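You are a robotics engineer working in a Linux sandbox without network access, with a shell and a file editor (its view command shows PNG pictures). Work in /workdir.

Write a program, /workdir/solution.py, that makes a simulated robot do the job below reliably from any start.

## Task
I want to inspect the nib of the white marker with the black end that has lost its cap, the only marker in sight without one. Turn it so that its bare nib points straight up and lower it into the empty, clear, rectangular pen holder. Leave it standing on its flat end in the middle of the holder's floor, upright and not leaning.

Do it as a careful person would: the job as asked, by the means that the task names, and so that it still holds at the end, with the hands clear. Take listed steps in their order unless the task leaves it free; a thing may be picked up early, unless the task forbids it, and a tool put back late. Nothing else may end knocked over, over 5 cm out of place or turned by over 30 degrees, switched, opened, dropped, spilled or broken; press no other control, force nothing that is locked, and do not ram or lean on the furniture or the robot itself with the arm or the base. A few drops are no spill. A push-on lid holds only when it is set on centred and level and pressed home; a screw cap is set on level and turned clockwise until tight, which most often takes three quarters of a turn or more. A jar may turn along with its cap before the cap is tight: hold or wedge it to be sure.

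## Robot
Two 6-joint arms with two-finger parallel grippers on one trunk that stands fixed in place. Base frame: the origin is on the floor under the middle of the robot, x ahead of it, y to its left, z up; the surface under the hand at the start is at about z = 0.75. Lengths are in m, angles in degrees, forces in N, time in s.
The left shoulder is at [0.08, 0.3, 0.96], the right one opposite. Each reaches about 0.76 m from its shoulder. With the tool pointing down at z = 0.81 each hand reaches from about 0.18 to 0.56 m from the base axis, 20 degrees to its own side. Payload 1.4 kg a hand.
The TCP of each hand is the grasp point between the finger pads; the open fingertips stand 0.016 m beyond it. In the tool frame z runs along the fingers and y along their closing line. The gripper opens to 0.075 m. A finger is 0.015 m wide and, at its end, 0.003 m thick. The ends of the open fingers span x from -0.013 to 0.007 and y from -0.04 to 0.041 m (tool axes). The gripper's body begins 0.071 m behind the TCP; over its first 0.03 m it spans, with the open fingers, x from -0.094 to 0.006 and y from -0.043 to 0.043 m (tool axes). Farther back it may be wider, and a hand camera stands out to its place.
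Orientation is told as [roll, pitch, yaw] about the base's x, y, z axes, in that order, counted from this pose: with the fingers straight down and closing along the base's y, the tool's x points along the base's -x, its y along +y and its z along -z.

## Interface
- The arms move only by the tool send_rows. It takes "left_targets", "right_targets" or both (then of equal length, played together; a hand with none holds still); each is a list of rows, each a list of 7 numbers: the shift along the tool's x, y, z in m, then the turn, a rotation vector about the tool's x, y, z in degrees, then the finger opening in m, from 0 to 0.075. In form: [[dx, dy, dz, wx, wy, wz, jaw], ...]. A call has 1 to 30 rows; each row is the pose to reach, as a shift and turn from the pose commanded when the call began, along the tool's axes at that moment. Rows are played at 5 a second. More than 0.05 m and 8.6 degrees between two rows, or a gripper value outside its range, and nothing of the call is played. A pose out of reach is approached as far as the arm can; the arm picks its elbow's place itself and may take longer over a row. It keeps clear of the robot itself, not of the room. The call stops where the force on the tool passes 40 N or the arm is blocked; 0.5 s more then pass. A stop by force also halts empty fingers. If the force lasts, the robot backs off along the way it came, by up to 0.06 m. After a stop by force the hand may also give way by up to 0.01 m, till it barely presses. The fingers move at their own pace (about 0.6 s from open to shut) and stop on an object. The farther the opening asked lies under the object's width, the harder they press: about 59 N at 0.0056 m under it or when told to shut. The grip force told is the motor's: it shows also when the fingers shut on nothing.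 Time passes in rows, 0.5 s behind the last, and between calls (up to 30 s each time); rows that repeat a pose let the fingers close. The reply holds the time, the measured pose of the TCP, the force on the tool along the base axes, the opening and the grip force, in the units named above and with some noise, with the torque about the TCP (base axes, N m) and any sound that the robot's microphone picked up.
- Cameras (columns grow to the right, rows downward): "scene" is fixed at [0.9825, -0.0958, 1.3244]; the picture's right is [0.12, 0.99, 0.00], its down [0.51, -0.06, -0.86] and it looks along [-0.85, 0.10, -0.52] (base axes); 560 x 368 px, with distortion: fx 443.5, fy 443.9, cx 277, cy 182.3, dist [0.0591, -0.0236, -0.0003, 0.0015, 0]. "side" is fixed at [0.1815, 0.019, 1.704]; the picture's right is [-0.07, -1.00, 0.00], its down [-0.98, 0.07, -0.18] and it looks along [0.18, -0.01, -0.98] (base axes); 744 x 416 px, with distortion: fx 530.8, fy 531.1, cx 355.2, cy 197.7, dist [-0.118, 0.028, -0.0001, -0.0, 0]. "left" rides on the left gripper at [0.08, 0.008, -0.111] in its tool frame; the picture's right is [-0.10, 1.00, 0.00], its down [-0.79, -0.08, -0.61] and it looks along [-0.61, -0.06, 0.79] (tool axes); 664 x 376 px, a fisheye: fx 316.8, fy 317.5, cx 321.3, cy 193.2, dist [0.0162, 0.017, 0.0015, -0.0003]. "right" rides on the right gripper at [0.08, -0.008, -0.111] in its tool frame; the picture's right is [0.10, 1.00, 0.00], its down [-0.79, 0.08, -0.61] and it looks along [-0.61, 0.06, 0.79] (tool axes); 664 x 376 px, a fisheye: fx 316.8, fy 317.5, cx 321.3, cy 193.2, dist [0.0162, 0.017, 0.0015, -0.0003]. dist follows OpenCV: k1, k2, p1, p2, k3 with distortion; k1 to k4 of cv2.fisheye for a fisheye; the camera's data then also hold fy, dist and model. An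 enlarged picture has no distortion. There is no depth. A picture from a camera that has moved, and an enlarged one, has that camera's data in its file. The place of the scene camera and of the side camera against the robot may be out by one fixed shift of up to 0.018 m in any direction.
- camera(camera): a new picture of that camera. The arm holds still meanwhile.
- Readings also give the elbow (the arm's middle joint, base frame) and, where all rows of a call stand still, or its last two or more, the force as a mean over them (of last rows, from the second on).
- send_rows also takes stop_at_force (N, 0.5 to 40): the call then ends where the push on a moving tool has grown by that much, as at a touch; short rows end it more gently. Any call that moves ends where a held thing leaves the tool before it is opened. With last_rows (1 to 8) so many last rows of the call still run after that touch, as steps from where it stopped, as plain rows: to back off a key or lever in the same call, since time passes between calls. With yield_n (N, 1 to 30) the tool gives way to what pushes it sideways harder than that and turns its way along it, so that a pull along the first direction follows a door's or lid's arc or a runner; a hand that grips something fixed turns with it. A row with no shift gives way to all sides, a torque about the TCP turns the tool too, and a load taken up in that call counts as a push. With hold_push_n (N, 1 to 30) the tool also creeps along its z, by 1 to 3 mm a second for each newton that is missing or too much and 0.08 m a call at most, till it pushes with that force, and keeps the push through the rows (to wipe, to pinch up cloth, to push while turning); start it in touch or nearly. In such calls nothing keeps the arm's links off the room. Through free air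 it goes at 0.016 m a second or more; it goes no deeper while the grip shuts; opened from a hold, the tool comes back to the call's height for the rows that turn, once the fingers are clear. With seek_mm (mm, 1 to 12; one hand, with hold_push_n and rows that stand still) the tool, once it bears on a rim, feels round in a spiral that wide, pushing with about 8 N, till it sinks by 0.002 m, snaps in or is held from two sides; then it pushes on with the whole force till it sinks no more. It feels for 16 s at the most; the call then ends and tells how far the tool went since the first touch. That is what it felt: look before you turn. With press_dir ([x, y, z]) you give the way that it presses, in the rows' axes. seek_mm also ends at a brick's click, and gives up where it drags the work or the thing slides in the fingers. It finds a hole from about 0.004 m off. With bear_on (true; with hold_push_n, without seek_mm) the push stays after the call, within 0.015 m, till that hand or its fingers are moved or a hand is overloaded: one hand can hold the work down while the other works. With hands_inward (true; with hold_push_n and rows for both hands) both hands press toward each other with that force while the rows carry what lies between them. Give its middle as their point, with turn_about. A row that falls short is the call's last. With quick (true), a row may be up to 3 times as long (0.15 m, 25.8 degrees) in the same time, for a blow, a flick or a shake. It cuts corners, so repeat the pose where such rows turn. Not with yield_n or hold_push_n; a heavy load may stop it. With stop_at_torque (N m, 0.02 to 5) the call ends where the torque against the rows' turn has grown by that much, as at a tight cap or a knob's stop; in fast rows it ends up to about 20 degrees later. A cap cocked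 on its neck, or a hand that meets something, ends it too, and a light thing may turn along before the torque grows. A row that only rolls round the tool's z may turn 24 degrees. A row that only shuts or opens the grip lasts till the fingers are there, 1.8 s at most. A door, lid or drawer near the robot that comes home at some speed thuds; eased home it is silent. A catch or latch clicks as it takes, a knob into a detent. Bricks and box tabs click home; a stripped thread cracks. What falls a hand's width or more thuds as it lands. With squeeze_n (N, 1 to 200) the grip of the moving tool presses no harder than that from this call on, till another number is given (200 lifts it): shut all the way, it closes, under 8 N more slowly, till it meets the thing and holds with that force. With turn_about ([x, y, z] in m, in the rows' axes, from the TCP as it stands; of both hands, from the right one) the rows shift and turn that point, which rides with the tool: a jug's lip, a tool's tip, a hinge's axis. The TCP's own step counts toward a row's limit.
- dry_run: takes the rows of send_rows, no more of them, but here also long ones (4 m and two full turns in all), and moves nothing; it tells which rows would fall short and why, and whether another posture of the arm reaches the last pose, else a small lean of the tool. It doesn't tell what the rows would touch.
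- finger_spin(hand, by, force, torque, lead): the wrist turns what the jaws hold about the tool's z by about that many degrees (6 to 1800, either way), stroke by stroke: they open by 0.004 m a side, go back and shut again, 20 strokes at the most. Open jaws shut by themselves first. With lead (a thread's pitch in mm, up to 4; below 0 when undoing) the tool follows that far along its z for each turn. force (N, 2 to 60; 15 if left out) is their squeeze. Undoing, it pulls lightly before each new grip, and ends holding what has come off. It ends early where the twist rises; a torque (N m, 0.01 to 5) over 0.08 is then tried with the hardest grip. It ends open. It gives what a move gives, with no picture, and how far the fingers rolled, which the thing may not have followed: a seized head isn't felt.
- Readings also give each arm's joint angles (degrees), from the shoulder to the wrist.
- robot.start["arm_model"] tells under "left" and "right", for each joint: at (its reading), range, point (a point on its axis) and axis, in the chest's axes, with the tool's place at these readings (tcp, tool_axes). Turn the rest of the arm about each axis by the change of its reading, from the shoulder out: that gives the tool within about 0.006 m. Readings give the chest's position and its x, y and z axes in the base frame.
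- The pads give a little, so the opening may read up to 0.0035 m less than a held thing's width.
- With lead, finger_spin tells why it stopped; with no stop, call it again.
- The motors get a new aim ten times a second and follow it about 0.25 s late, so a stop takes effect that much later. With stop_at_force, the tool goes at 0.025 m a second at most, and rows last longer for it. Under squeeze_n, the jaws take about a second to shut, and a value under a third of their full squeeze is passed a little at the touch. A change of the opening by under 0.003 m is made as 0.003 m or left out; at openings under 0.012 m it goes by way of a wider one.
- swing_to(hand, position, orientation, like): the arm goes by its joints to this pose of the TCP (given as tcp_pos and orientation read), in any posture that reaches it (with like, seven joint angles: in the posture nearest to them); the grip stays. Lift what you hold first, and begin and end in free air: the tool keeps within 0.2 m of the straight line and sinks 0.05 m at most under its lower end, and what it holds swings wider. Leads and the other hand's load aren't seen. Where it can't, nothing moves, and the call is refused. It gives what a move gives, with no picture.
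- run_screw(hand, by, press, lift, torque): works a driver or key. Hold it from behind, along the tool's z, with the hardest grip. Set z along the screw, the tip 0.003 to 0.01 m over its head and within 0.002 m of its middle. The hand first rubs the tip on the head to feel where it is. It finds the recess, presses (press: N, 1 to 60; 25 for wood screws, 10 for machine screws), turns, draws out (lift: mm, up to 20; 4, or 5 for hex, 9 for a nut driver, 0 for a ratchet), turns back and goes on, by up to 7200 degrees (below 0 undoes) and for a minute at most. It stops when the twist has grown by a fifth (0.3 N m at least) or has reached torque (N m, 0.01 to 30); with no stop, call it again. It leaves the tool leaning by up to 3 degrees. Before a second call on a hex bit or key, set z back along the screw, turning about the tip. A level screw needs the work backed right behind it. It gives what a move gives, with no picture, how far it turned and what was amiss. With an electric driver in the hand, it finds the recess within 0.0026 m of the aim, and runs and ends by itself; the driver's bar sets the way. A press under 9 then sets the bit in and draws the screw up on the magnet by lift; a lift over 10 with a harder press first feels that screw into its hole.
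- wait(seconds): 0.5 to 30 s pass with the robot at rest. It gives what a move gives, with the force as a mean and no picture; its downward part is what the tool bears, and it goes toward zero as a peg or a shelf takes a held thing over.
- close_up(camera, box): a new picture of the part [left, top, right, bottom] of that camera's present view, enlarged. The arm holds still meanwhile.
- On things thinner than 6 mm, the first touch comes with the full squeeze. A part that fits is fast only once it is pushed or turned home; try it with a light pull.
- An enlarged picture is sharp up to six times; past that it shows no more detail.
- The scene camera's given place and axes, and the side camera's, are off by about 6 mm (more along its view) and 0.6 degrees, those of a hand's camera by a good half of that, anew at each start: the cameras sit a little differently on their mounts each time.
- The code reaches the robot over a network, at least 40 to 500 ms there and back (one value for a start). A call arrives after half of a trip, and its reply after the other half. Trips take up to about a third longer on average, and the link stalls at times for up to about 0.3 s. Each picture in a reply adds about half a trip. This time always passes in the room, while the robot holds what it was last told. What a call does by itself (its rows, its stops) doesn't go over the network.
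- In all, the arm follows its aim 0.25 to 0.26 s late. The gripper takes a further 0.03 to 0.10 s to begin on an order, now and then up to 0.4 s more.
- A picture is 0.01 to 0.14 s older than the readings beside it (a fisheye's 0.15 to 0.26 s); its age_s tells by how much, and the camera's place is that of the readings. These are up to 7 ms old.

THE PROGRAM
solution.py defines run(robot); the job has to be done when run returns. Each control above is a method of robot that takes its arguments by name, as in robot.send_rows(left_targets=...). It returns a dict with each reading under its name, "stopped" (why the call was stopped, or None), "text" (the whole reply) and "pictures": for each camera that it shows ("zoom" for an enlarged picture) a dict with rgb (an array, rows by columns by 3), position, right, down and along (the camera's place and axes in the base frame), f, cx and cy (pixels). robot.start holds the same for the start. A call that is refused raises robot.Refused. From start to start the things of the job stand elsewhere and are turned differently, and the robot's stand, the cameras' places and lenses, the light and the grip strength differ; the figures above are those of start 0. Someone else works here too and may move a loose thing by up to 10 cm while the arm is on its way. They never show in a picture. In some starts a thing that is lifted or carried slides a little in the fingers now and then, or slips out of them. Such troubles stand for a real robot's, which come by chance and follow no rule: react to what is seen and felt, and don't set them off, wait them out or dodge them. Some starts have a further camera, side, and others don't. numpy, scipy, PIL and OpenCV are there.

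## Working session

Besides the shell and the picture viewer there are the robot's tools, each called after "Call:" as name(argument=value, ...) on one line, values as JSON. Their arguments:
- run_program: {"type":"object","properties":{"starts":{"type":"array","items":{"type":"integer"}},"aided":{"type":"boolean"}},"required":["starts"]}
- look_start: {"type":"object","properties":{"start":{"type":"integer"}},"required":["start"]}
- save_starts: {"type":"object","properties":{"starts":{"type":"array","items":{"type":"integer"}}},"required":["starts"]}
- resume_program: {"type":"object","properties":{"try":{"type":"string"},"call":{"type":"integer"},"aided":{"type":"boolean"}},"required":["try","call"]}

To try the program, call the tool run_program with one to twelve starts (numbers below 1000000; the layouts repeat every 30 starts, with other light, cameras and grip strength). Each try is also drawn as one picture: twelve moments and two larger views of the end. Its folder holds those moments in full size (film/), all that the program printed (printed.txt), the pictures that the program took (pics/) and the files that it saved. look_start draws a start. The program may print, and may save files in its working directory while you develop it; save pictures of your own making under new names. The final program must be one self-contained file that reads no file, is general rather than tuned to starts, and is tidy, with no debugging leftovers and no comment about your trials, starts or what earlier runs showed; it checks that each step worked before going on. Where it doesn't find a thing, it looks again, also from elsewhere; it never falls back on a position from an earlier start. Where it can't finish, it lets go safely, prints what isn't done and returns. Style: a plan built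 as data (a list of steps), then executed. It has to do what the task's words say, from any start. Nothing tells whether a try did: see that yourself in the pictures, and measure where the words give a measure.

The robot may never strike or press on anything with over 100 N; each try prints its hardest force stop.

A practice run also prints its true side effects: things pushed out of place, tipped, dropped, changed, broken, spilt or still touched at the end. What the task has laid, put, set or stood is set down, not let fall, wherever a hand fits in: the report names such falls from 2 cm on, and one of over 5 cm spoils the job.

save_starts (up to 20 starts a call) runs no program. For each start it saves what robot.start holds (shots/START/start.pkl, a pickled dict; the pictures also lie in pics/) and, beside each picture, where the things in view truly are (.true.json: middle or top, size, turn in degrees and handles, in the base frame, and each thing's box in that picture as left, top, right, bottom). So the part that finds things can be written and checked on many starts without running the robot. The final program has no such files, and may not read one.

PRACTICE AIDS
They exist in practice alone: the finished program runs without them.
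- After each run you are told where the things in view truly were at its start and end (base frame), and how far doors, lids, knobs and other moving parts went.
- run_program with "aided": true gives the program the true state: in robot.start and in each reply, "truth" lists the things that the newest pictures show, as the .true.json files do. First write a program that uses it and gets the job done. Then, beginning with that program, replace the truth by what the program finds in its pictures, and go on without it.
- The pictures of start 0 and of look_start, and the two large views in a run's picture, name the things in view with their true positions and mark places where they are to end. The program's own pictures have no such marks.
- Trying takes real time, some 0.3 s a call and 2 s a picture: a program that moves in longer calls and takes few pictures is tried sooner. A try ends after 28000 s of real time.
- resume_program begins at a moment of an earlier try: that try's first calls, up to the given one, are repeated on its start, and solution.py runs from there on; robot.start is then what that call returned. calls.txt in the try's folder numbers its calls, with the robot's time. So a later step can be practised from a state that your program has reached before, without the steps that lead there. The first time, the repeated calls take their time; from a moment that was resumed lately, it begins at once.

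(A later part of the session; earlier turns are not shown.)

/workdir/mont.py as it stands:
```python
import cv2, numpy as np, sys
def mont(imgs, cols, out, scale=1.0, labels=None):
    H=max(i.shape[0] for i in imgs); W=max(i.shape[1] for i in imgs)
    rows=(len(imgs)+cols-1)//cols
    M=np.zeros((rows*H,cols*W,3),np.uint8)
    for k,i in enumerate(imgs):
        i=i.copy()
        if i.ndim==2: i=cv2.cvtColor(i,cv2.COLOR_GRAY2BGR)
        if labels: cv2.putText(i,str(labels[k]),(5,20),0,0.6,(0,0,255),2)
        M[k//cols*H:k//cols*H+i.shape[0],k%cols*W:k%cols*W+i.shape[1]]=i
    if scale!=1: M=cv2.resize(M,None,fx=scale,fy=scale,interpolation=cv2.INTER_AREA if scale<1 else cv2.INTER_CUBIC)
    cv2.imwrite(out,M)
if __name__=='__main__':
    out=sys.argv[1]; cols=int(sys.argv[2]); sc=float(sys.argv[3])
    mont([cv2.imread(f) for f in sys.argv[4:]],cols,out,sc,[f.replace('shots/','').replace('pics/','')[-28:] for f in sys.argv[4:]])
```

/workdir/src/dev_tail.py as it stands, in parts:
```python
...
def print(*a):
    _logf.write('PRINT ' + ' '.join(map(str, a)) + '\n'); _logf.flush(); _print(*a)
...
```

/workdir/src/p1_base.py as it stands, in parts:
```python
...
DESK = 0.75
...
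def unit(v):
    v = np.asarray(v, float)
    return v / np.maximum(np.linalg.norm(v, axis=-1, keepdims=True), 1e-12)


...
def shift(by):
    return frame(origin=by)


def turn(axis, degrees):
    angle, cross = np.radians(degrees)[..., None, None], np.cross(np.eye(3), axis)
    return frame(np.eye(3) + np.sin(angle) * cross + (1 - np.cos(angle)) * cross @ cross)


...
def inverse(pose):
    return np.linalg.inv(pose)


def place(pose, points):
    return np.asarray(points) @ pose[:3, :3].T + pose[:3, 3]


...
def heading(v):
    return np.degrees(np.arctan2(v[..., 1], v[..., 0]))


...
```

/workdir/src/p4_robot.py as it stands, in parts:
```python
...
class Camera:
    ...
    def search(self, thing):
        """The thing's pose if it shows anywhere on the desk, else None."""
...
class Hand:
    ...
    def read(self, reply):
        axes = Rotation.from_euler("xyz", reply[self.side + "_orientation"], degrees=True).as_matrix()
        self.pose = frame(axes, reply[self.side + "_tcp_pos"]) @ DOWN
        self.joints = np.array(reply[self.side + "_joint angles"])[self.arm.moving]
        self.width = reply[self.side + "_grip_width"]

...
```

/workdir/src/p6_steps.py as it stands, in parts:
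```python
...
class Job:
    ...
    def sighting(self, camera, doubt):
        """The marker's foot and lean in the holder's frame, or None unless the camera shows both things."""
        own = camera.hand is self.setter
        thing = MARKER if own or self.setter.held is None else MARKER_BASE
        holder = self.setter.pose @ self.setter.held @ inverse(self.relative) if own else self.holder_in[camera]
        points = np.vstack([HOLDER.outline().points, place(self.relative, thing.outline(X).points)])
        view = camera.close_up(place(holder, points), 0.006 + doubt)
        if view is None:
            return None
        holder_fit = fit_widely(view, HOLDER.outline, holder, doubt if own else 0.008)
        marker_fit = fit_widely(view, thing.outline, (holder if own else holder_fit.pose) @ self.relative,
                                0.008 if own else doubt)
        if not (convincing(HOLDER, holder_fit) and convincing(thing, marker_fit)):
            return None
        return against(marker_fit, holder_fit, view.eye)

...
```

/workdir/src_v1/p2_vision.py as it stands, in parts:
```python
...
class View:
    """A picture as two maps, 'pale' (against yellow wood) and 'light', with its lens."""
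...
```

Call:
run_program(starts=[45,46,47,49,50,52,53,55])

```text
start 45: the program ran to its end; ended at 197 s after 113 calls; force stops 0; side effects: none; picture: runs/017_start45/film.png
truly, at the start (base frame, m): black dry-wipe marker middle [0.507, 0.137, 0.758], turned -167.0 degrees; pen holder middle [0.477, -0.097, 0.801], turned -90.0 degrees; right desk drawer middle [0.579, -0.12, 0.652], slid to 0.0 (shut 0.0, open 0.32); charging pad middle [0.7, -0.435, 0.754], turned -90.0 degrees; scale tare key middle [0.723, 0.385, 0.766], slid to -0.0 (shut 0.0, open 0.002); scale power key middle [0.738, 0.496, 0.766], slid to -0.0 (shut 0.0, open 0.002); left desk drawer middle [0.579, 0.6, 0.652], slid to 0.0 (shut 0.0, open 0.32); exercise book's left page middle [0.789, 0.149, 0.754], its own corners [[0.677, 0.204, 0.753], [0.694, 0.067, 0.752], [0.902, 0.094, 0.752], [0.885, 0.23, 0.756]], 100% lying open; exercise book cover middle [0.79, 0.147, 0.752], turned to 0.0 degrees (shut 180.0, open 0.0)
truly, at the end (base frame, m): black dry-wipe marker middle [0.479, -0.096, 0.817], turned 20.0 degrees; pen holder middle [0.477, -0.097, 0.801], turned -90.0 degrees; scale tare key middle [0.723, 0.385, 0.766], slid to -0.0 (shut 0.0, open 0.002); charging pad middle [0.7, -0.435, 0.754], turned -90.0 degrees
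truly, parts that move: right desk drawer slides from 0 (shut) to 320 (open) mm: 0 at the start, 0 to 0 on the way, 0 at the end; scale tare key slides from 0 (shut) to 2 (open) mm: -0 at the start, -0 to -0 on the way, -0 at the end; scale power key slides from 0 (shut) to 2 (open) mm: -0 at the start, -0 to -0 on the way, -0 at the end; left desk drawer slides from 0 (shut) to 320 (open) mm: 0 at the start, 0 to 0 on the way, 0 at the end; exercise book cover turns from 180 (shut) to 0 (open) degrees: 0 at the start, 0 to 0 on the way, 0 at the end
Could not stand it on the holder's floor: the marker came down off the middle or leaning.
The marker stands nib up in the middle of the pen holder.
[197 c113] end

start 46: the program ran to its end; ended at 148 s after 84 calls; force stops 0; side effects: none; picture: runs/017_start46/film.png
truly, at the start (base frame, m): black dry-wipe marker middle [0.457, 0.087, 0.758], turned -167.0 degrees; pen holder middle [0.493, -0.05, 0.801], turned -55.0 degrees; scale tare key middle [0.673, 0.335, 0.766], slid to -0.0 (shut 0.0, open 0.002); charging pad middle [0.65, -0.485, 0.754], turned -90.0 degrees; scale power key middle [0.688, 0.446, 0.766], slid to -0.0 (shut 0.0, open 0.002); left desk drawer middle [0.529, 0.55, 0.652], slid to 0.0 (shut 0.0, open 0.32); desk scale middle [0.756, 0.38, 0.759], turned -98.0 degrees; exercise book's left page middle [0.739, 0.099, 0.754], its own corners [[0.627, 0.154, 0.753], [0.644, 0.017, 0.752], [0.852, 0.044, 0.752], [0.835, 0.18, 0.756]], 100% lying open; exercise book cover middle [0.74, 0.097, 0.752], turned to 0.0 degrees (shut 180.0, open 0.0); charging pad lead middle [0.751, -0.528, 0.752]
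truly, at the end (base frame, m): black dry-wipe marker middle [0.497, -0.048, 0.817], turned 6.0 degrees; pen holder middle [0.493, -0.05, 0.801], turned -55.0 degrees; scale tare key middle [0.673, 0.335, 0.766], slid to -0.0 (shut 0.0, open 0.002); scale power key middle [0.688, 0.446, 0.766], slid to -0.0 (shut 0.0, open 0.002); charging pad middle [0.65, -0.485, 0.754], turned -90.0 degrees; desk scale middle [0.756, 0.38, 0.759], turned -98.0 degrees
truly, parts that move: scale tare key slides from 0 (shut) to 2 (open) mm: -0 at the start, -0 to -0 on the way, -0 at the end; scale power key slides from 0 (shut) to 2 (open) mm: -0 at the start, -0 to -0 on the way, -0 at the end; left desk drawer slides from 0 (shut) to 320 (open) mm: 0 at the start, 0 to 0 on the way, 0 at the end; exercise book cover turns from 180 (shut) to 0 (open) degrees: 0 at the start, 0 to 0 on the way, 0 at the end
The marker stands nib up in the middle of the pen holder.
[148 c84] end

start 47: the program ran to its end; ended at 138 s after 72 calls; force stops 0; side effects: none; picture: runs/017_start47/film.png
truly, at the start (base frame, m): black dry-wipe marker middle [0.507, 0.087, 0.758], turned -167.0 degrees; pen holder middle [0.488, -0.042, 0.801], turned 31.0 degrees; right desk drawer middle [0.579, -0.17, 0.652], slid to 0.0 (shut 0.0, open 0.32); scale tare key middle [0.723, 0.335, 0.766], slid to -0.0 (shut 0.0, open 0.002); charging pad middle [0.7, -0.485, 0.754], turned -90.0 degrees; left desk drawer middle [0.579, 0.55, 0.652], slid to 0.0 (shut 0.0, open 0.32); scale power key middle [0.738, 0.446, 0.766], slid to -0.0 (shut 0.0, open 0.002); desk scale middle [0.806, 0.38, 0.759], turned -98.0 degrees
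truly, at the end (base frame, m): black dry-wipe marker middle [0.491, -0.04, 0.817], turned 52.0 degrees; pen holder middle [0.488, -0.042, 0.801], turned 31.0 degrees; scale tare key middle [0.723, 0.335, 0.766], slid to -0.0 (shut 0.0, open 0.002); scale power key middle [0.738, 0.446, 0.766], slid to -0.0 (shut 0.0, open 0.002); charging pad middle [0.7, -0.485, 0.754], turned -90.0 degrees; right desk drawer middle [0.579, -0.17, 0.652], slid to 0.0 (shut 0.0, open 0.32)
truly, parts that move: right desk drawer slides from 0 (shut) to 320 (open) mm: 0 at the start, 0 to 0 on the way, 0 at the end; scale tare key slides from 0 (shut) to 2 (open) mm: -0 at the start, -0 to -0 on the way, -0 at the end; left desk drawer slides from 0 (shut) to 320 (open) mm: 0 at the start, 0 to 0 on the way, 0 at the end; scale power key slides from 0 (shut) to 2 (open) mm: -0 at the start, -0 to -0 on the way, -0 at the end; exercise book cover turns from 180 (shut) to 0 (open) degrees: 0 at the start, 0 to 0 on the way, 0 at the end
The marker stands nib up in the middle of the pen holder.
[138 c72] end

start 49: the program ran to its end; ended at 107 s after 74 calls; force stops 0; side effects: none; picture: runs/017_start49/film.png
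truly, at the start (base frame, m): black dry-wipe marker middle [0.407, 0.087, 0.758], turned -167.0 degrees; pen holder middle [0.494, -0.233, 0.801], turned 22.0 degrees; scale tare key middle [0.623, 0.335, 0.766], slid to -0.0 (shut 0.0, open 0.002); charging pad middle [0.6, -0.485, 0.754], turned -90.0 degrees; scale power key middle [0.638, 0.446, 0.766], slid to -0.0 (shut 0.0, open 0.002); desk scale middle [0.706, 0.38, 0.759], turned -98.0 degrees; exercise book's left page middle [0.689, 0.099, 0.754], its own corners [[0.577, 0.154, 0.753], [0.594, 0.017, 0.752], [0.802, 0.044, 0.752], [0.785, 0.18, 0.756]], 100% lying open; exercise book cover middle [0.69, 0.097, 0.752], turned to 0.0 degrees (shut 180.0, open 0.0); charging pad lead middle [0.701, -0.528, 0.752]; exercise book's right page middle [0.707, -0.04, 0.754], its own corners [[0.594, 0.016, 0.752], [0.611, -0.121, 0.754], [0.82, -0.095, 0.753], [0.802, 0.042, 0.752]], 100% lying open; exercise book middle [0.707, -0.041, 0.752], turned -83.0 degrees; controller back button middle [0.828, -0.237, 0.786], slid to -0.0 (shut 0.0, open 0.002); game controller middle [0.812, -0.237, 0.768], turned -90.0 degrees
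truly, at the end (base frame, m): black dry-wipe marker middle [0.497, -0.231, 0.817], turned 52.0 degrees; pen holder middle [0.494, -0.233, 0.801], turned 22.0 degrees; scale tare key middle [0.623, 0.335, 0.766], slid to -0.0 (shut 0.0, open 0.002); scale power key middle [0.638, 0.446, 0.766], slid to -0.0 (shut 0.0, open 0.002); charging pad middle [0.6, -0.485, 0.754], turned -90.0 degrees; desk scale middle [0.706, 0.38, 0.759], turned -98.0 degrees; exercise book's left page middle [0.689, 0.099, 0.754], its own corners [[0.577, 0.154, 0.753], [0.594, 0.017, 0.752], [0.802, 0.044, 0.752], [0.785, 0.18, 0.756]], 100% lying open; exercise book cover middle [0.69, 0.097, 0.752], turned to 0.0 degrees (shut 180.0, open 0.0)
truly, parts that move: scale tare key slides from 0 (shut) to 2 (open) mm: -0 at the start, -0 to -0 on the way, -0 at the end; scale power key slides from 0 (shut) to 2 (open) mm: -0 at the start, -0 to -0 on the way, -0 at the end; exercise book cover turns from 180 (shut) to 0 (open) degrees: 0 at the start, 0 to 0 on the way, 0 at the end; controller back button slides from 0 (shut) to 2 (open) mm: -0 at the start, -0 to -0 on the way, -0 at the end; controller pairing button slides from 0 (shut) to 2 (open) mm: -0 at the start, -0 to -0 on the way, -0 at the end; thumb stick turns from 0 (shut) to 20 (open) degrees: 0 at the start, 0 to 0 on the way, 0 at the end; controller power button slides from 0 (shut) to 2 (open) mm: -0 at the start, -0 to -0 on the way, -0 at the end
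The marker stands nib up in the middle of the pen holder.
[107 c74] end

start 50: the program ran to its end; ended at 124 s after 74 calls; force stops 0; side effects: none; picture: runs/017_start50/film.png
truly, at the start (base frame, m): black dry-wipe marker middle [0.507, 0.087, 0.758], turned -167.0 degrees; pen holder middle [0.433, -0.133, 0.801], turned 89.0 degrees; right desk drawer middle [0.579, -0.17, 0.652], slid to 0.0 (shut 0.0, open 0.32); scale tare key middle [0.723, 0.335, 0.766], slid to -0.0 (shut 0.0, open 0.002); charging pad middle [0.7, -0.485, 0.754], turned -90.0 degrees; left desk drawer middle [0.579, 0.55, 0.652], slid to 0.0 (shut 0.0, open 0.32); scale power key middle [0.738, 0.446, 0.766], slid to -0.0 (shut 0.0, open 0.002); desk scale middle [0.806, 0.38, 0.759], turned -98.0 degrees
truly, at the end (base frame, m): black dry-wipe marker middle [0.435, -0.131, 0.817], turned 24.0 degrees; pen holder middle [0.433, -0.133, 0.801], turned 89.0 degrees; scale tare key middle [0.723, 0.335, 0.766], slid to -0.0 (shut 0.0, open 0.002); charging pad middle [0.7, -0.485, 0.754], turned -90.0 degrees; scale power key middle [0.738, 0.446, 0.766], slid to -0.0 (shut 0.0, open 0.002); right desk drawer middle [0.579, -0.17, 0.652], slid to 0.0 (shut 0.0, open 0.32)
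truly, parts that move: right desk drawer slides from 0 (shut) to 320 (open) mm: 0 at the start, 0 to 0 on the way, 0 at the end; scale tare key slides from 0 (shut) to 2 (open) mm: -0 at the start, -0 to -0 on the way, -0 at the end; left desk drawer slides from 0 (shut) to 320 (open) mm: 0 at the start, 0 to 0 on the way, 0 at the end; scale power key slides from 0 (shut) to 2 (open) mm: -0 at the start, -0 to -0 on the way, -0 at the end; exercise book cover turns from 180 (shut) to 0 (open) degrees: 0 at the start, 0 to 0 on the way, 0 at the end
The marker stands nib up in the middle of the pen holder.
[124 c74] end

start 52: the program ran to its end; ended at 111 s after 78 calls; force stops 0; side effects: none; picture: runs/017_start52/film.png
truly, at the start (base frame, m): black dry-wipe marker middle [0.457, 0.087, 0.758], turned -167.0 degrees; pen holder middle [0.391, -0.173, 0.801], turned -86.0 degrees; right desk drawer middle [0.529, -0.17, 0.652], slid to 0.0 (shut 0.0, open 0.32); scale tare key middle [0.673, 0.335, 0.766], slid to -0.0 (shut 0.0, open 0.002); charging pad middle [0.65, -0.485, 0.754], turned -90.0 degrees; scale power key middle [0.688, 0.446, 0.766], slid to -0.0 (shut 0.0, open 0.002); desk scale middle [0.756, 0.38, 0.759], turned -98.0 degrees; exercise book's left page middle [0.739, 0.099, 0.754], its own corners [[0.627, 0.154, 0.753], [0.644, 0.017, 0.752], [0.852, 0.044, 0.752], [0.835, 0.18, 0.756]], 100% lying open; exercise book cover middle [0.74, 0.097, 0.752], turned to 0.0 degrees (shut 180.0, open 0.0); charging pad lead middle [0.751, -0.528, 0.752]
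truly, at the end (base frame, m): black dry-wipe marker middle [0.394, -0.173, 0.817], turned 6.0 degrees; pen holder middle [0.391, -0.173, 0.801], turned -86.0 degrees; scale tare key middle [0.673, 0.335, 0.766], slid to -0.0 (shut 0.0, open 0.002); charging pad middle [0.65, -0.485, 0.754], turned -90.0 degrees; scale power key middle [0.688, 0.446, 0.766], slid to -0.0 (shut 0.0, open 0.002); right desk drawer middle [0.529, -0.17, 0.652], slid to 0.0 (shut 0.0, open 0.32); desk scale middle [0.756, 0.38, 0.759], turned -98.0 degrees
truly, parts that move: right desk drawer slides from 0 (shut) to 320 (open) mm: 0 at the start, 0 to 0 on the way, 0 at the end; scale tare key slides from 0 (shut) to 2 (open) mm: -0 at the start, -0 to -0 on the way, -0 at the end; scale power key slides from 0 (shut) to 2 (open) mm: -0 at the start, -0 to -0 on the way, -0 at the end; exercise book cover turns from 180 (shut) to 0 (open) degrees: 0 at the start, 0 to 0 on the way, 0 at the end
The marker stands nib up in the middle of the pen holder.
[111 c78] end

start 53: the program ran to its end; ended at 127 s after 79 calls; force stops 0; side effects: none; picture: runs/017_start53/film.png
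truly, at the start (base frame, m): black dry-wipe marker middle [0.457, 0.087, 0.758], turned -167.0 degrees; pen holder middle [0.487, -0.058, 0.801], turned -168.0 degrees; scale tare key middle [0.673, 0.335, 0.766], slid to -0.0 (shut 0.0, open 0.002); charging pad middle [0.65, -0.485, 0.754], turned -90.0 degrees; scale power key middle [0.688, 0.446, 0.766], slid to -0.0 (shut 0.0, open 0.002); desk scale middle [0.756, 0.38, 0.759], turned -98.0 degrees; exercise book's left page middle [0.739, 0.099, 0.754], its own corners [[0.627, 0.154, 0.753], [0.644, 0.017, 0.752], [0.852, 0.044, 0.752], [0.835, 0.18, 0.756]], 100% lying open; exercise book cover middle [0.74, 0.097, 0.752], turned to 0.0 degrees (shut 180.0, open 0.0); charging pad lead middle [0.751, -0.528, 0.752]
truly, at the end (base frame, m): black dry-wipe marker middle [0.488, -0.056, 0.817], turned 144.0 degrees; pen holder middle [0.487, -0.058, 0.801], turned -168.0 degrees; scale tare key middle [0.673, 0.335, 0.766], slid to -0.0 (shut 0.0, open 0.002); charging pad middle [0.65, -0.485, 0.754], turned -90.0 degrees; scale power key middle [0.688, 0.446, 0.766], slid to -0.0 (shut 0.0, open 0.002); desk scale middle [0.756, 0.38, 0.759], turned -98.0 degrees
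truly, parts that move: scale tare key slides from 0 (shut) to 2 (open) mm: -0 at the start, -0 to -0 on the way, -0 at the end; scale power key slides from 0 (shut) to 2 (open) mm: -0 at the start, -0 to -0 on the way, -0 at the end; exercise book cover turns from 180 (shut) to 0 (open) degrees: 0 at the start, 0 to 0 on the way, 0 at the end
The marker stands nib up in the middle of the pen holder.
[127 c79] end

start 55: the program ran to its end; ended at 110 s after 74 calls; force stops 0; side effects: none; picture: runs/017_start55/film.png
truly, at the start (base frame, m): black dry-wipe marker middle [0.457, 0.087, 0.758], turned -167.0 degrees; pen holder middle [0.51, -0.063, 0.801], turned 136.0 degrees; right desk drawer middle [0.529, -0.17, 0.652], slid to 0.0 (shut 0.0, open 0.32); scale tare key middle [0.673, 0.335, 0.766], slid to -0.0 (shut 0.0, open 0.002); charging pad middle [0.65, -0.485, 0.754], turned -90.0 degrees; scale power key middle [0.688, 0.446, 0.766], slid to -0.0 (shut 0.0, open 0.002); desk scale middle [0.756, 0.38, 0.759], turned -98.0 degrees; exercise book's left page middle [0.739, 0.099, 0.754], its own corners [[0.627, 0.154, 0.753], [0.644, 0.017, 0.752], [0.852, 0.044, 0.752], [0.835, 0.18, 0.756]], 100% lying open; exercise book cover middle [0.74, 0.097, 0.752], turned to 0.0 degrees (shut 180.0, open 0.0); charging pad lead middle [0.751, -0.528, 0.752]
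truly, at the end (base frame, m): black dry-wipe marker middle [0.512, -0.062, 0.817], turned 104.0 degrees; pen holder middle [0.51, -0.063, 0.801], turned 136.0 degrees; scale tare key middle [0.673, 0.335, 0.766], slid to -0.0 (shut 0.0, open 0.002); scale power key middle [0.688, 0.446, 0.766], slid to -0.0 (shut 0.0, open 0.002); charging pad middle [0.65, -0.485, 0.754], turned -90.0 degrees; right desk drawer middle [0.529, -0.17, 0.652], slid to 0.0 (shut 0.0, open 0.32); desk scale middle [0.756, 0.38, 0.759], turned -98.0 degrees
truly, parts that move: right desk drawer slides from 0 (shut) to 320 (open) mm: 0 at the start, 0 to 0 on the way, 0 at the end; scale tare key slides from 0 (shut) to 2 (open) mm: -0 at the start, -0 to -0 on the way, -0 at the end; scale power key slides from 0 (shut) to 2 (open) mm: -0 at the start, -0 to -0 on the way, -0 at the end; exercise book cover turns from 180 (shut) to 0 (open) degrees: 0 at the start, 0 to 0 on the way, 0 at the end; controller back button slides from 0 (shut) to 2 (open) mm: -0 at the start, -0 to -0 on the way, -0 at the end; controller pairing button slides from 0 (shut) to 2 (open) mm: -0 at the start, -0 to -0 on the way, -0 at the end; thumb stick turns from 0 (shut) to 20 (open) degrees: 0 at the start, 0 to 0 on the way, 0 at the end
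The marker stands nib up in the middle of the pen holder.
[110 c74] end
```

```bash
cd /workdir && for s in 45 46; do echo "#### $s"; sed -n '/== lower/,/== let_go/p' runs/017_start$s/dev.txt | grep -v 'fit c' | grep -v '^\[.*\]     ' | sed 's/range.*//; s/ w [0-9.]* F \[[^]]*\]//; s/(pred[^)]*)//g' | cut -c1-150 | tail -n +8 | head -64; done
```

```text
#### 45
      want pos [473.8 -97.  931.3] q [27.2 19.2 98.3 25.5 93.2  0.3] 
    c53 right rows 2 pos [473.6 -97.9 936.1] q [27.  18.6 98.1 26.  92.8  0.4]
[108 c53]   settle right calls 2 miss [-0.  -0.2  1.7] 0.4 lead [ 0.2  0.9 -4.8]
[108 c56] sight foot [ 0.4  0.3 82.6]  mid [  0.4  -0.2 146.6] axis [-0.  -0.4]  
      want pos [474.2 -96.7 888.8] q [ 27.2  22.4 103.8  17.2  93.    0.4] 
    c57 right rows 6 pos [475.1 -96.8 893.8] q [ 27.1  21.8 103.7  17.4  92.8   0.5]
[111 c57]   settle right calls 1 miss [1.  0.8 0.2] 0.3 lead [-0.9  0.1 -5. ]
[111 c60] sight foot [-0.6  1.6 40.4]  mid [ -0.8   1.1 104.4] axis [-0.2 -0.4]  
      want pos [473.3 -97.6 864.4] q [ 27.   24.5 106.7  12.4  92.6   0.5] 
    c61 right rows 4 pos [474.1 -97.3 869.8] q [ 27.   24.  106.2  13.2  92.8   0.5]
[114 c61]   settle right calls 1 miss [-0.1  0.5  0.3] 0.5 lead [-0.8 -0.3 -5.4]
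[114 c64] sight foot [ 0.5 -0.7 16.7]  mid [ 0.  -0.5 80.7] axis [-0.4  0.2]  
[114 c64] == set_down
      want pos [473.3 -97.6 848.8] q [ 27.   26.2 108.3   9.2  92.6   0.5] 
    c65 right rows 7 pos [475.4 -96.3 856.2] q [ 27.1  25.5 107.6   9.9  92.9   0.6]
[118 c68] sight foot [-0.5  1.5  3.1]  mid [ 1.4 -2.6 67. ] axis [ 1.7 -3.7]  
PRINT Could not stand it on the holder's floor: the marker came down off the middle or leaning.
[122 c69] == make_room
      want pos [477.7 -94.8 903.7] q [ 27.2  21.4 102.1  18.9  93.    0.6] 
    c70 right rows 7 pos [475.2 -96.5 894.9] q [ 27.1  22.1 102.6  18.8  92.9   0.5]
      want pos [477.7 -94.8 943.7] q [27.2 19.1 95.9 27.4 93.   0.6] 
    c71 right rows 7 pos [476.4 -96.2 934.9] q [27.  19.9 96.3 27.3 92.8  0.5]
      want pos [477.7 -94.8 983.7] q [27.2 18.  88.1 36.3 93.   0.6] 
    c72 right rows 7 pos [477.1 -96.3 975.1] q [27.  18.7 88.7 36.1 92.8  0.5]
      want pos [ 477.7  -94.8 1023.7] q [27.2 18.4 78.5 45.5 93.   0.6] 
    c73 right rows 7 pos [ 477.3  -95.5 1017.8] q [27.  18.7 79.1 45.2 92.8  0.5]
      want pos [ 429.9  300.1 1053. ] q [-0.  5. 85. 60. 90. -0.] 
    c74 left rows 13 pos [ 431.4  299.1 1046.4] q [ 0.1  5.7 85.5 59.5 89.7 -0.3]
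[134 c74] == carry_over
[134 c75] held right foot [56.6  0.3 83. ] axis [-60.5  -0.2 -79.6] w 16.0
      want pos [478.7 -93.3 977.4] q [26.5 18.8 88.4 35.7 91.   1.1] 
    c77 right rows 12 pos [478.  -95.1 981. ] q [26.3 18.2 88.3 36.1 91.   1.6]
[142 c77] == watch_holder
      want pos [433.6  26.6 912.7] q [ 30.3  18.2 107.9  13.   65.9 -30.5] 
    c78 left rows 13 pos [435.8  28.6 918.1] q [ 30.   17.5 107.7  13.4  66.2 -30.3]
[146 c83] sight foot [ -5.7   2.9 126.4]  mid [ -3.7   3.6 190.4] axis [1.8 0.6]  
[146 c83] == lower
      want pos [474.7 -96.  977.9] q [27.1 17.9 89.3 35.8 92.8  0.5] 
    c84 right rows 2 pos [476.3 -96.  977.6] q [26.9 18.2 88.8 36.  92.5  0.7]
      want pos [472.4 -97.7 981.9] q [27.2 17.1 89.5 36.3 93.3  0.8] 
    c85 right rows 2 pos [473.9 -97.5 976.8] q [27.  17.8 89.6 35.9 92.7  0.7]
      want pos [472.5 -97.9 986.7] q [27.3 16.7 89.2 36.5 93.6  1.2] 
    c86 right rows 2 pos [473.3 -98.4 980.2] q [27.1 17.3 89.6 36.1 93.3  0.9]
[166 c86]   settle right calls 3 miss [-0.7 -0.7 -1.4] 0.4 lead [-0.8  0.5  6.5]
[166 c89] sight foot [  1.3  -0.5 125.5]  mid [  0.9  -0.5 189.5] axis [-0.3  0. ]  
      want pos [472.9 -97.2 941.2] q [27.2 17.9 98.  26.3 93.3  1.3] 
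    c90 right rows 6 pos [473.  -97.7 946.8] q [27.2 17.3 97.7 26.8 93.3  0.9]
      want pos [473.6 -97.2 929.1] q [27.1 19.4 98.4 25.5 93.   1.3] 
    c91 right rows 3 pos [472.6 -97.6 933. ] q [27.1 18.7 98.5 25.7 93.1  1.1]
[171 c91]   settle right calls 2 miss [-1.2  0.1 -1.7] 0.1 lead [ 1.   0.4 -3.9]
[171 c94] sight foot [-0.  -1.3 79.4]  mid [ -0.1  -1.3 143.4] axis [-0.1 -0.1]  
      want pos [474.9 -97.3 889.7] q [ 26.9  22.3 103.7  17.3  92.8   1.3] 
    c95 right rows 5 pos [474.7 -97.4 895.1] q [ 27.   21.5 103.8  17.5  93.1   1.2]
[175 c95]   settle right calls 1 miss [0.7 0.3 1.5] 0.2 lead [ 0.2  0.1 -5.4]
[175 c98] sight foot [-1.1  0.6 41.7]  mid [ -1.1   0.2 105.7] axis [-0.  -0.4]  
      want pos [474.9 -98.5 864.1] q [ 26.7  24.7 106.5  12.4  92.5   1.2] 
    c99 right rows 4 pos [475.5 -97.5 869.1] q [ 26.8  24.  106.6  12.3  92.7   1.2]
[178 c99]   settle right calls 1 miss [ 0.8  1.1 -0.4] 0.2 lead [-0.6 -1.  -5. ]
[178 c102] sight foot [-1.5  0.9 15.9]  mid [-1.3  0.7 79.9] axis [ 0.3 -0.1]  
[178 c102] == set_down
      want pos [474.9 -98.5 849.2] q [ 26.7  26.3 108.    9.3  92.5   1.2] 
    c103 right rows 6 pos [476.7 -97.2 855.9] q [ 26.9  25.5 107.9   9.3  92.8   1.2]
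[182 c106] sight foot [-1.6  2.2  3. ]  mid [-1.3  2.  67. ] axis [ 0.3 -0.3]  
[182 c106] == let_go
#### 46
      want pos [491.8 -53.9 975.7] q [30.2 26.6 77.3 39.8 92.4  3.6] 
    c63 right rows 2 pos [490.8 -53.4 979.6] q [30.3 26.  77.4 39.9 92.5  3.7]
      want pos [490.6 -54.9 971.2] q [30.2 26.8 77.8 39.7 92.7  3.8] 
    c64 right rows 2 pos [490.  -54.  975.8] q [30.3 26.3 77.7 39.9 92.6  3.8]
[120 c64]   settle right calls 5 miss [0.4 0.4 0.8] 0.3 lead [ 0.6 -0.9 -4.6]
[120 c66] sight foot [  0.2  -0.9 128. ]  mid [ -0.3  -0.6 192. ] axis [-0.4  0.3]  
      want pos [489.9 -54.8 923.2] q [30.5 28.  86.9 29.7 93.2  3.7] 
    c67 right rows 6 pos [488.9 -53.6 929. ] q [30.5 27.3 86.9 29.8 92.7  3.8]
[123 c67]   settle right calls 1 miss [-0.4  0.3  1.1] 0.4 lead [ 1.  -1.2 -5.8]
[123 c69] sight foot [ 0.4 -0.4 82. ]  mid [  0.5  -0.3 146. ] axis [0.1 0.1]  
      want pos [490.  -55.4 881.3] q [30.4 30.5 92.9 21.2 93.1  3.7] 
    c70 right rows 6 pos [488.1 -53.4 887.9] q [30.5 29.7 92.7 22.1 92.8  3.8]
[127 c70]   settle right calls 1 miss [-0.9  0.8  0.9] 0.4 lead [ 1.9 -2.  -6.6]
[127 c72] sight foot [ 0.7  1.3 41.4]  mid [  1.1   0.7 105.4] axis [ 0.4 -0.5]  
      want pos [491.1 -56.2 855.8] q [30.  32.4 96.3 15.4 92.6  3.7] 
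    c73 right rows 4 pos [489.2 -54.1 862.2] q [30.4 31.5 96.5 15.7 92.8  3.9]
[130 c73]   settle right calls 1 miss [-0.   0.2 -0.3] 0.4 lead [ 1.9 -2.1 -6.4]
[130 c75] sight foot [ 0.3 -0.3 15.1]  mid [ 0.9 -0.  79.1] axis [0.5 0.2]  
[130 c75] == set_down
      want pos [491.1 -56.2 841.8] q [30.  33.8 97.6 12.7 92.6  3.7] 
    c76 right rows 6 pos [491.6 -53.4 849.4] q [30.3 32.9 97.7 12.6 92.8  3.8]
[134 c78] sight foot [-0.8 -3.8  3.6]  mid [-0.1 -3.  67.6] axis [0.6 0.7]  
[134 c78] == let_go
```

```bash
cd /workdir && sed -n '/c64\] == set_down/,/== make_room/p' runs/017_start45/dev.txt | cut -c1-200; python3 mont.py m.png 3 0.6 runs/017_start45/o06[678]*.jpg
```

```text
[114 c64] == set_down
      want pos [473.3 -97.6 848.8] q [ 27.   26.2 108.3   9.2  92.6   0.5] range [ 27.   24.8 107.    9.2  92.6   0.5] [ 27.   26.2 108.3  11.9  92.6   0.5]
    c65 right rows 7 pos [475.4 -96.3 856.2] w 16.0 F [-1.4  0.4  2.5] q [ 27.1  25.5 107.6   9.9  92.9   0.6]
      fit c66 left H sup 0.68 seen 1.00 moved [0.4 1.3 1. ] [-0.  -0.1  0.1] t 0.2
      fit c66 left B sup 0.63 seen 1.00 moved [-1.5 -0.5  0.9] [ 1.9 -4.3 -0.2] t 0.1 nib 0.00 foot 0.72
[118 c66]     left mid [ 0.3 -3.3 67.9] axis [ 1.2 -4.3] sd [4.6 1.7 2.9 4.6 1.6]
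      fit c67 scene H sup 0.77 seen 1.00 moved [2.5 1.8 2.6] [-0.   0.   0.1] t 0.1
      fit c67 scene B sup 0.66 seen 1.00 moved [ 0.3 -0.3 -0.3] [ 0.1 -0.4  0. ] t 0.1 nib 0.00 foot 0.68
[118 c67]     scene mid [-0.7  0.9 66.8] axis [-0.3 -0.2] sd [2.6 3.7 4.2 2.8 4. ]
      fit c68 right H sup 0.74 seen 0.97 moved [-1.4 -0.4  0.1] [-0.3  0.6  1.2] t 0.2
      fit c68 right M sup 0.79 seen 1.00 moved [ 0.5  0.2 -0.5] [-0.5  1.  -0. ] t 0.1 nib 0.95 foot 0.74
[118 c68]     right mid [-1.5  2.7 66.4] axis [-0.6  0.7] sd [1.7 3.2 2.1 1.7 3.4]
[118 c68] sight foot [-0.5  1.5  3.1] (pred [-0.5  0.6  3.1]) mid [ 1.4 -2.6 67. ] axis [ 1.7 -3.7] (pred [-0.4  0.2]) 
PRINT Could not stand it on the holder's floor: the marker came down off the middle or leaning.
[122 c69] == make_room
```

View /workdir/view/m.png

```text
The path /workdir/view/m.png does not exist. Please provide a valid path.
```

```bash
cd /workdir && cat mont.py | head -20; ls view | tail -3; python3 mont.py view/m.png 3 0.6 runs/017_start45/o06[678]*.jpg; rm -f m.png
```

```text
import cv2, numpy as np, sys
def mont(imgs, cols, out, scale=1.0, labels=None):
    H=max(i.shape[0] for i in imgs); W=max(i.shape[1] for i in imgs)
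    rows=(len(imgs)+cols-1)//cols
    M=np.zeros((rows*H,cols*W,3),np.uint8)
    for k,i in enumerate(imgs):
        i=i.copy()
        if i.ndim==2: i=cv2.cvtColor(i,cv2.COLOR_GRAY2BGR)
        if labels: cv2.putText(i,str(labels[k]),(5,20),0,0.6,(0,0,255),2)
        M[k//cols*H:k//cols*H+i.shape[0],k%cols*W:k%cols*W+i.shape[1]]=i
    if scale!=1: M=cv2.resize(M,None,fx=scale,fy=scale,interpolation=cv2.INTER_AREA if scale<1 else cv2.INTER_CUBIC)
    cv2.imwrite(out,M)
if __name__=='__main__':
    out=sys.argv[1]; cols=int(sys.argv[2]); sc=float(sys.argv[3])
    mont([cv2.imread(f) for f in sys.argv[4:]],cols,out,sc,[f.replace('shots/','').replace('pics/','')[-28:] for f in sys.argv[4:]])
a.png
b.png
```

View /workdir/view/m.png

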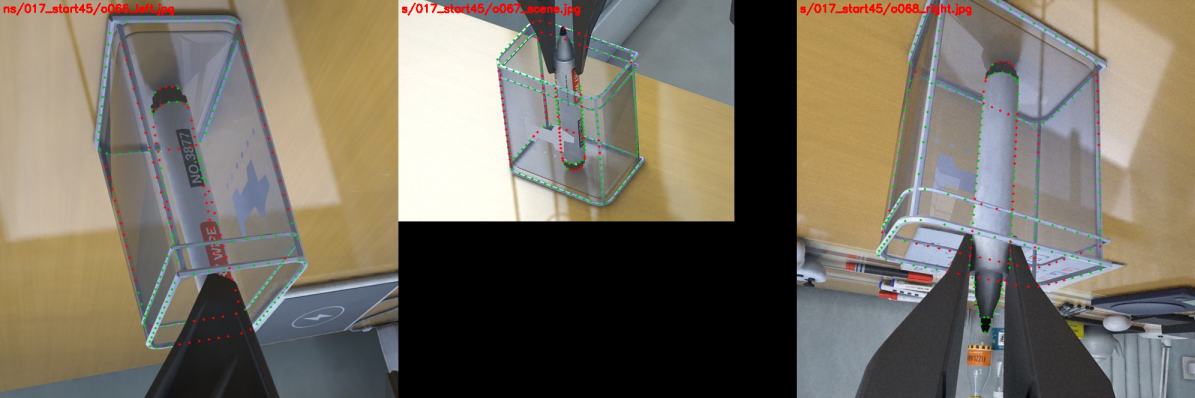

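```bash
cd /workdir && cat cal.py; for d in runs/01[567]_*; do grep -h 'fit c.* B sup' $d/dev.txt | sed "s|^|$(basename $d) |"; done | python3 -c "
import sys,re,numpy as np
R=[]
for l in sys.stdin:
    m=re.search(r'(\S+) +fit c(\d+) (\w+) B sup ([\d.]+) seen ([\d.]+) moved \[(.*?)\] \[(.*?)\]',l)
    R.append((m[1],int(m[2]),m[3],float(m[4]),np.linalg.norm(np.array(m[6].split(),float)),np.linalg.norm(np.array(m[7].split(),float))))
for cam in('left','scene'):
    r=[x for x in R if x[2]==cam]; s=np.array([x[3] for x in r]); print(cam,len(r),'sup pct',np.percentile(s,[0,2,5,10,25,50,75]))
first={}
for x in R:
    k=(x[0],x[2])
    if k not in first: first[k]=1; continue
    if x[5]>2.5 or x[3]<0.58: print(x[0],x[1],x[2],x[3],round(x[4],1),round(x[5],1))
"
```

```text
# refit the saved sightings with a changed marker model; errors against truth in camera-aligned axes
import pickle,sys,glob,re
SRC=''.join(open(f'src/{p}.py').read() for p in('p1_base','p2_vision'))
exec(SRC)
np.set_printoptions(precision=1,suppress=True,linewidth=200)
def load(runs):
    D=[]
    for run in runs:
        F=pickle.load(open(f'{run}/fits.pkl','rb'))
        for h in F:
            if h['kind']!='H' or h['sup']<.55: continue
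            m=[g for g in F if g['n']==h['n'] and g['kind']!='H']
            if not m or m[0]['sup']<.55: continue
            m=m[0]; t=h['truth']; M,H=t['black dry-wipe marker'],t['pen holder']
            if M['n']!=h['n']: continue
            yaw=H['yaw']+180*(abs((heading(h['pose'][:3,0])-H['yaw']+180)%360-180)>90)
            true=place(inverse(shift([*H['centre'][:2],DESK])@turn(Z,yaw)),M['centre'])
            v=View(dict(h['pic'],rgb=cv2.imread(f"{run}/z{h['n']:03d}.png")[...,::-1])); v.eye=h['eye']
            if v.shows(place(h['pose'],holder_outline().points)).mean()<.4: continue
            D.append((run,h,m,v,true,M['tilt']))
    return D
def evaluate(D,edits,show=False):
    s=SRC
    for a,b in edits: assert a in s,a; s=s.replace(a,b)
    g={}; exec(s,g); R={}
    for run,h,m,v,true,tilt in D:
        model=g['marker_outline'] if m['kind']=='M' else (lambda e:g['marker_outline'](e,(-1,.075)))
        f=g['fit_outline'](v,model,m['guess'] if m['doubt']<.02 else m['pose'],.004,4)
        rel=inverse(h['pose'])@f.pose; eye=place(inverse(h['pose']),v.eye); fw=unit((true-eye)*[1,1,0]); A=np.array([fw,np.cross(Z,fw),Z])
        e=A@(place(rel,.064*Z)-true)*1000; ax=np.degrees(A@rel[:3,2])[:2]
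        R.setdefault(h['cam'],[]).append([*e,*(ax if tilt<=1 else [np.nan]*2),g['support'](f)*10])
        if show: print(run,h['n'],h['cam'],e,ax,tilt,round(g['support'](f),2))
    print(edits)
    for c,r in R.items(): print('   ',c,len(r),'median',np.nanmedian(r,0),'sd',np.nanstd(r,0))
if __name__=='__main__':
    D=load(['runs/013_start0','runs/014_start2'])+load(['runs/014_start18'])[::2]
    foot=[('(0.0, 0.0068, round_foot','(0.0003, 0.0066, round_foot'),('(0.009, 0.0084, round_foot','(0.0084, 0.0084, round_foot'),('(0.0045, 0.0085, 0.0082, 0.0082','(0.0045, 0.008, 0.0079, 0.0081')]
    evaluate(D,[])
    evaluate(D,foot)
    for r in ('0.0085','0.0084','0.0083'): evaluate(D,foot+[('MARKER_RADIUS = 0.0086','MARKER_RADIUS = '+r)])
left 153 sup pct [0.44   0.5604 0.606  0.634  0.72   0.82   0.88  ]
scene 103 sup pct [0.36   0.3712 0.45   0.51   0.655  0.73   0.8   ]
015_start12 55 scene 0.69 0.8 2.7
015_start14 66 scene 0.51 1.0 1.3
015_start18 42 left 0.81 2.9 3.8
015_start18 71 left 0.57 0.9 0.6
015_start24 53 scene 0.73 0.5 3.1
015_start9 60 scene 0.56 1.7 2.2
015_start9 68 scene 0.36 2.1 2.5
015_start9 73 left 0.5 1.2 2.1
015_start9 74 scene 0.37 1.1 2.5
016_start33 51 left 0.44 1.4 0.2
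016_start36 55 scene 0.4 6.9 0.9
016_start36 59 scene 0.45 1.0 1.4
016_start37 65 scene 0.55 2.5 1.8
016_start37 69 scene 0.51 1.0 1.4
016_start37 73 scene 0.45 2.7 3.9
016_start40 53 scene 0.54 1.8 3.3
016_start40 63 scene 0.48 1.1 0.4
016_start40 67 scene 0.47 0.5 1.1
017_start45 66 left 0.63 1.8 4.7
017_start49 57 left 0.56 6.4 0.9
017_start49 66 scene 0.55 0.7 1.1
017_start50 58 scene 0.53 0.9 0.9
017_start50 65 left 0.57 2.1 1.8
017_start50 66 scene 0.36 3.7 4.7
017_start52 66 scene 0.44 5.2 1.6
017_start52 70 scene 0.45 1.1 1.2
017_start55 53 left 0.8 2.5 3.8
017_start55 67 left 0.46 3.0 1.0
```

```bash
cd /workdir && python3 mont.py view/m.png 4 0.55 runs/015_start9/o073_left.jpg runs/016_start33/o051_left.jpg runs/017_start55/o067_left.jpg runs/017_start49/o057_left.jpg runs/015_start9/o068_scene.jpg runs/016_start36/o055_scene.jpg runs/017_start50/o066_scene.jpg runs/017_start52/o066_scene.jpg
```

```text
(no output)
```

View /workdir/view/m.png

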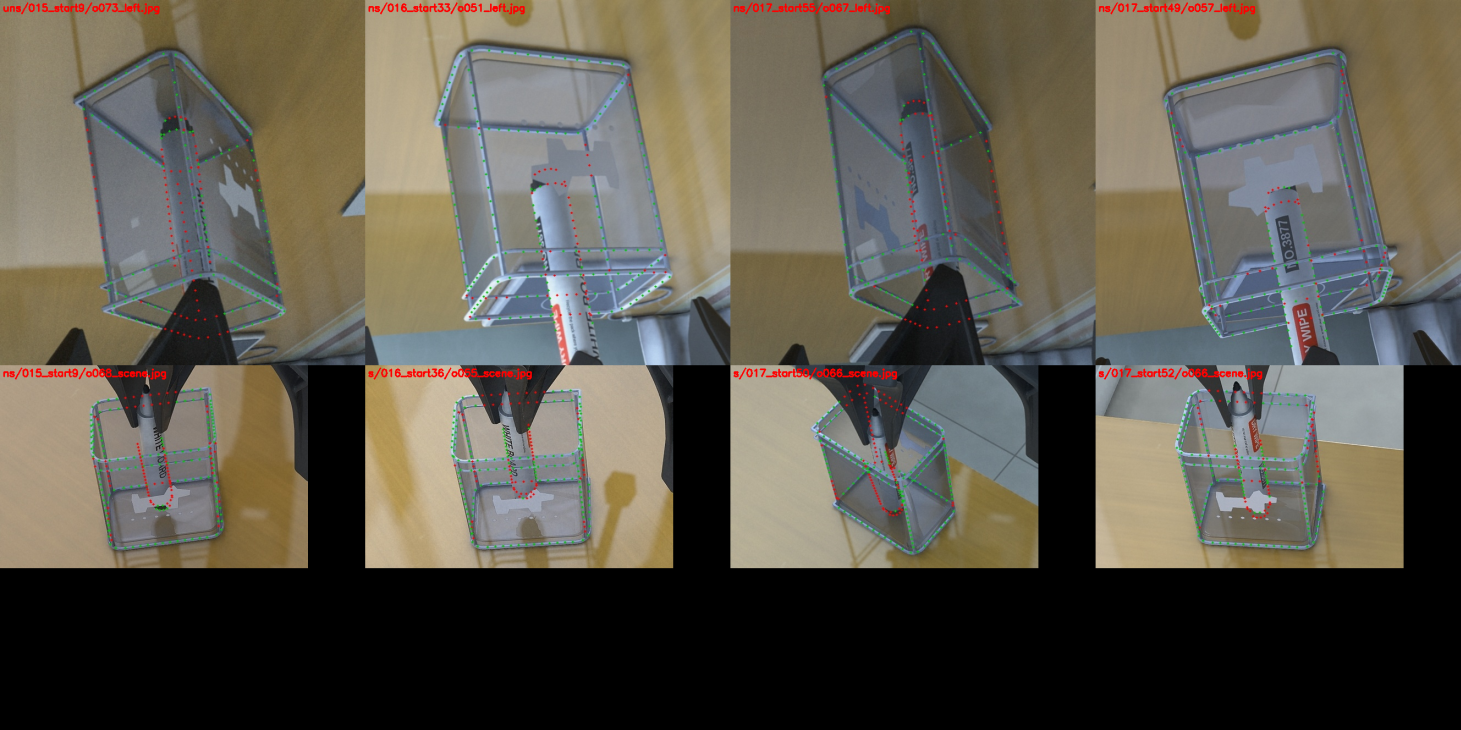

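```bash
cd /workdir && cat > cal2.py <<'E'
# benchmark of in-holder marker fits: error percentiles against truth
import pickle,sys,glob,re
from multiprocessing import Pool
SRC=''.join(open(f'src/{p}.py').read() for p in('p1_base','p2_vision'))
exec(SRC)
np.set_printoptions(precision=2,suppress=True,linewidth=200)
def load(runs):
    D=[]
    for run in runs:
        F=pickle.load(open(f'{run}/fits.pkl','rb'))
        for h in F:
            if h['kind']!='H' or h['sup']<.55 or h['step'] not in('lower','set_down'): continue
            m=[g for g in F if g['n']==h['n'] and g['kind']!='H']
            if not m: continue
            m=m[0]; t=h['truth']; M,H=t['black dry-wipe marker'],t['pen holder']
            if M['n']!=h['n'] or M['tilt']>1: continue
            yaw=H['yaw']+180*(abs((heading(h['pose'][:3,0])-H['yaw']+180)%360-180)>90)
            true=place(inverse(shift([*H['centre'][:2],DESK])@turn(Z,yaw)),M['centre'])
            if true[2]>.16: continue
            v=View(dict(h['pic'],rgb=cv2.imread(f"{run}/z{h['n']:03d}.png")[...,::-1])); v.eye=h['eye']
            D.append((run,h,m,v,true))
    return D
D=load(sorted(glob.glob('runs/01[56]_*')))
def one(edits):
    s=SRC
    for a,b in edits: assert a in s,a; s=s.replace(a,b)
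    g={}; exec(s,g); R={}
    for run,h,m,v,true in D:
        model=g['marker_outline'] if m['kind']=='M' else (lambda e:g['marker_outline'](e,(-1,.075)))
        f=g['fit_widely'](v,model,m['guess'],m['doubt'])
        rel=inverse(h['pose'])@f.pose; eye=place(inverse(h['pose']),v.eye); fw=unit((true-eye)*[1,1,0]); A=np.array([fw,np.cross(Z,fw),Z])
        e=A@(place(rel,.064*Z)-true)*1000; ax=np.degrees(A@rel[:3,2])[:2]
        off=shift(v.axes[:,0]*0.022)@m['guess']; f2=g['fit_outline'](v,model,off,.003,3)
        R.setdefault(h['cam'],[]).append([abs(e[1]),abs(ax[1]),np.hypot(e[0],e[2]),abs(ax[0]),g['support'](f),g['support'](f2)])
    out=str([b[-70:] for a,b in edits])
    for c,r in sorted(R.items()):
        r=np.array(r); p=lambda k,q:np.percentile(r[:,k],q)
        out+=f"\n   {c:5s} {len(r)} lat {p(0,[50,95,100])} lean {p(1,[50,95,100])} depth {p(2,[50,95])} pitch {p(3,[50,95])} sup {p(4,[0,5,25,50])} false {p(5,[50,95,100])}"
    return out
def evaluate(*variants):
    with Pool(2) as P:
        for o in P.imap(one,variants): print(o,flush=True)
E
cat > c1.py <<'E'
from cal2 import *
W='white = np.maximum(paler / 0.3, 0.8 * np.tanh(np.abs(lighter) / 0.15))'
PR='- 0.002 * np.sum(((twists + moved) / spread) ** 2, 1)'
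evaluate([],
 [(W,'white = np.maximum(paler / 0.2, 0.8 * np.tanh(np.abs(lighter) / 0.08))'),('-lighter / 0.3]','-lighter / 0.2]')],
 [(PR,'- 0.1 * np.tanh(np.sum(((twists + moved) / spread) ** 2, 1) / 2)')],
 [(PR,'- 0.1 * np.tanh(np.sum(((twists + moved) / spread) ** 2, 1) / 2)'),(W,'white = np.maximum(paler / 0.2, 0.8 * np.tanh(np.abs(lighter) / 0.08))'),('-lighter / 0.3]','-lighter / 0.2]')])
E
time python3 c1.py
```

```text
[]
   left  65 lat [0.32 1.18 2.22] lean [0.27 0.84 2.54] depth [1.38 3.15] pitch [0.77 1.8 ] sup [0.44 0.6  0.68 0.76] false [0.33 0.45 0.53]
   right 65 lat [0.29 0.76 1.21] lean [0.25 0.6  1.06] depth [2.18 5.75] pitch [1.71 4.03] sup [0.43 0.61 0.7  0.74] false [0.31 0.38 0.42]
   scene 48 lat [0.44 1.94 3.55] lean [0.33 2.11 4.13] depth [1.23 3.09] pitch [0.57 2.43] sup [0.36 0.42 0.58 0.68] false [0.32 0.45 0.53]
['white = np.maximum(paler / 0.2, 0.8 * np.tanh(np.abs(lighter) / 0.08))', '-lighter / 0.2]']
   left  65 lat [0.32 1.14 2.47] lean [0.26 1.28 1.77] depth [1.74 3.26] pitch [0.89 1.88] sup [0.54 0.69 0.81 0.86] false [0.42 0.57 0.79]
   right 65 lat [0.31 0.77 1.27] lean [0.25 0.78 1.11] depth [2.33 6.24] pitch [1.89 4.52] sup [0.58 0.72 0.79 0.84] false [0.39 0.52 0.58]
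   scene 48 lat [0.31 1.1  1.25] lean [0.29 0.96 1.12] depth [1.36 3.16] pitch [0.6  2.53] sup [0.51 0.55 0.71 0.76] false [0.41 0.59 0.71]
['- 0.1 * np.tanh(np.sum(((twists + moved) / spread) ** 2, 1) / 2)']
   left  65 lat [0.32 1.18 2.21] lean [0.28 0.84 2.54] depth [1.39 2.89] pitch [0.77 1.8 ] sup [0.44 0.59 0.68 0.76] false [0.33 0.56 0.81]
   right 65 lat [0.31 0.8  1.37] lean [0.25 0.8  1.13] depth [2.38 8.17] pitch [1.81 7.06] sup [0.43 0.57 0.68 0.74] false [0.27 0.41 0.83]
   scene 48 lat [0.42 1.78 2.33] lean [0.32 1.8  2.24] depth [1.23 2.97] pitch [0.58 2.43] sup [0.33 0.39 0.58 0.68] false [0.34 0.46 0.75]
['- 0.1 * np.tanh(np.sum(((twists + moved) / spread) ** 2, 1) / 2)', 'white = np.maximum(paler / 0.2, 0.8 * np.tanh(np.abs(lighter) / 0.08))', '-lighter / 0.2]']
   left  65 lat [0.32 1.03 1.99] lean [0.26 0.95 1.61] depth [1.62 3.24] pitch [0.87 1.9 ] sup [0.54 0.69 0.81 0.86] false [0.42 0.75 0.93]
   right 65 lat [0.31 0.78 1.29] lean [0.25 0.78 1.12] depth [2.44 7.84] pitch [1.91 7.37] sup [0.56 0.7  0.79 0.84] false [0.39 0.61 0.9 ]
   scene 48 lat [0.31 1.1  1.25] lean [0.29 0.96 1.12] depth [1.36 2.88] pitch [0.61 2.53] sup [0.41 0.55 0.72 0.76] false [0.41 0.62 0.84]
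real	2m6.076s
user	4m0.675s
sys	0m0.845s
```

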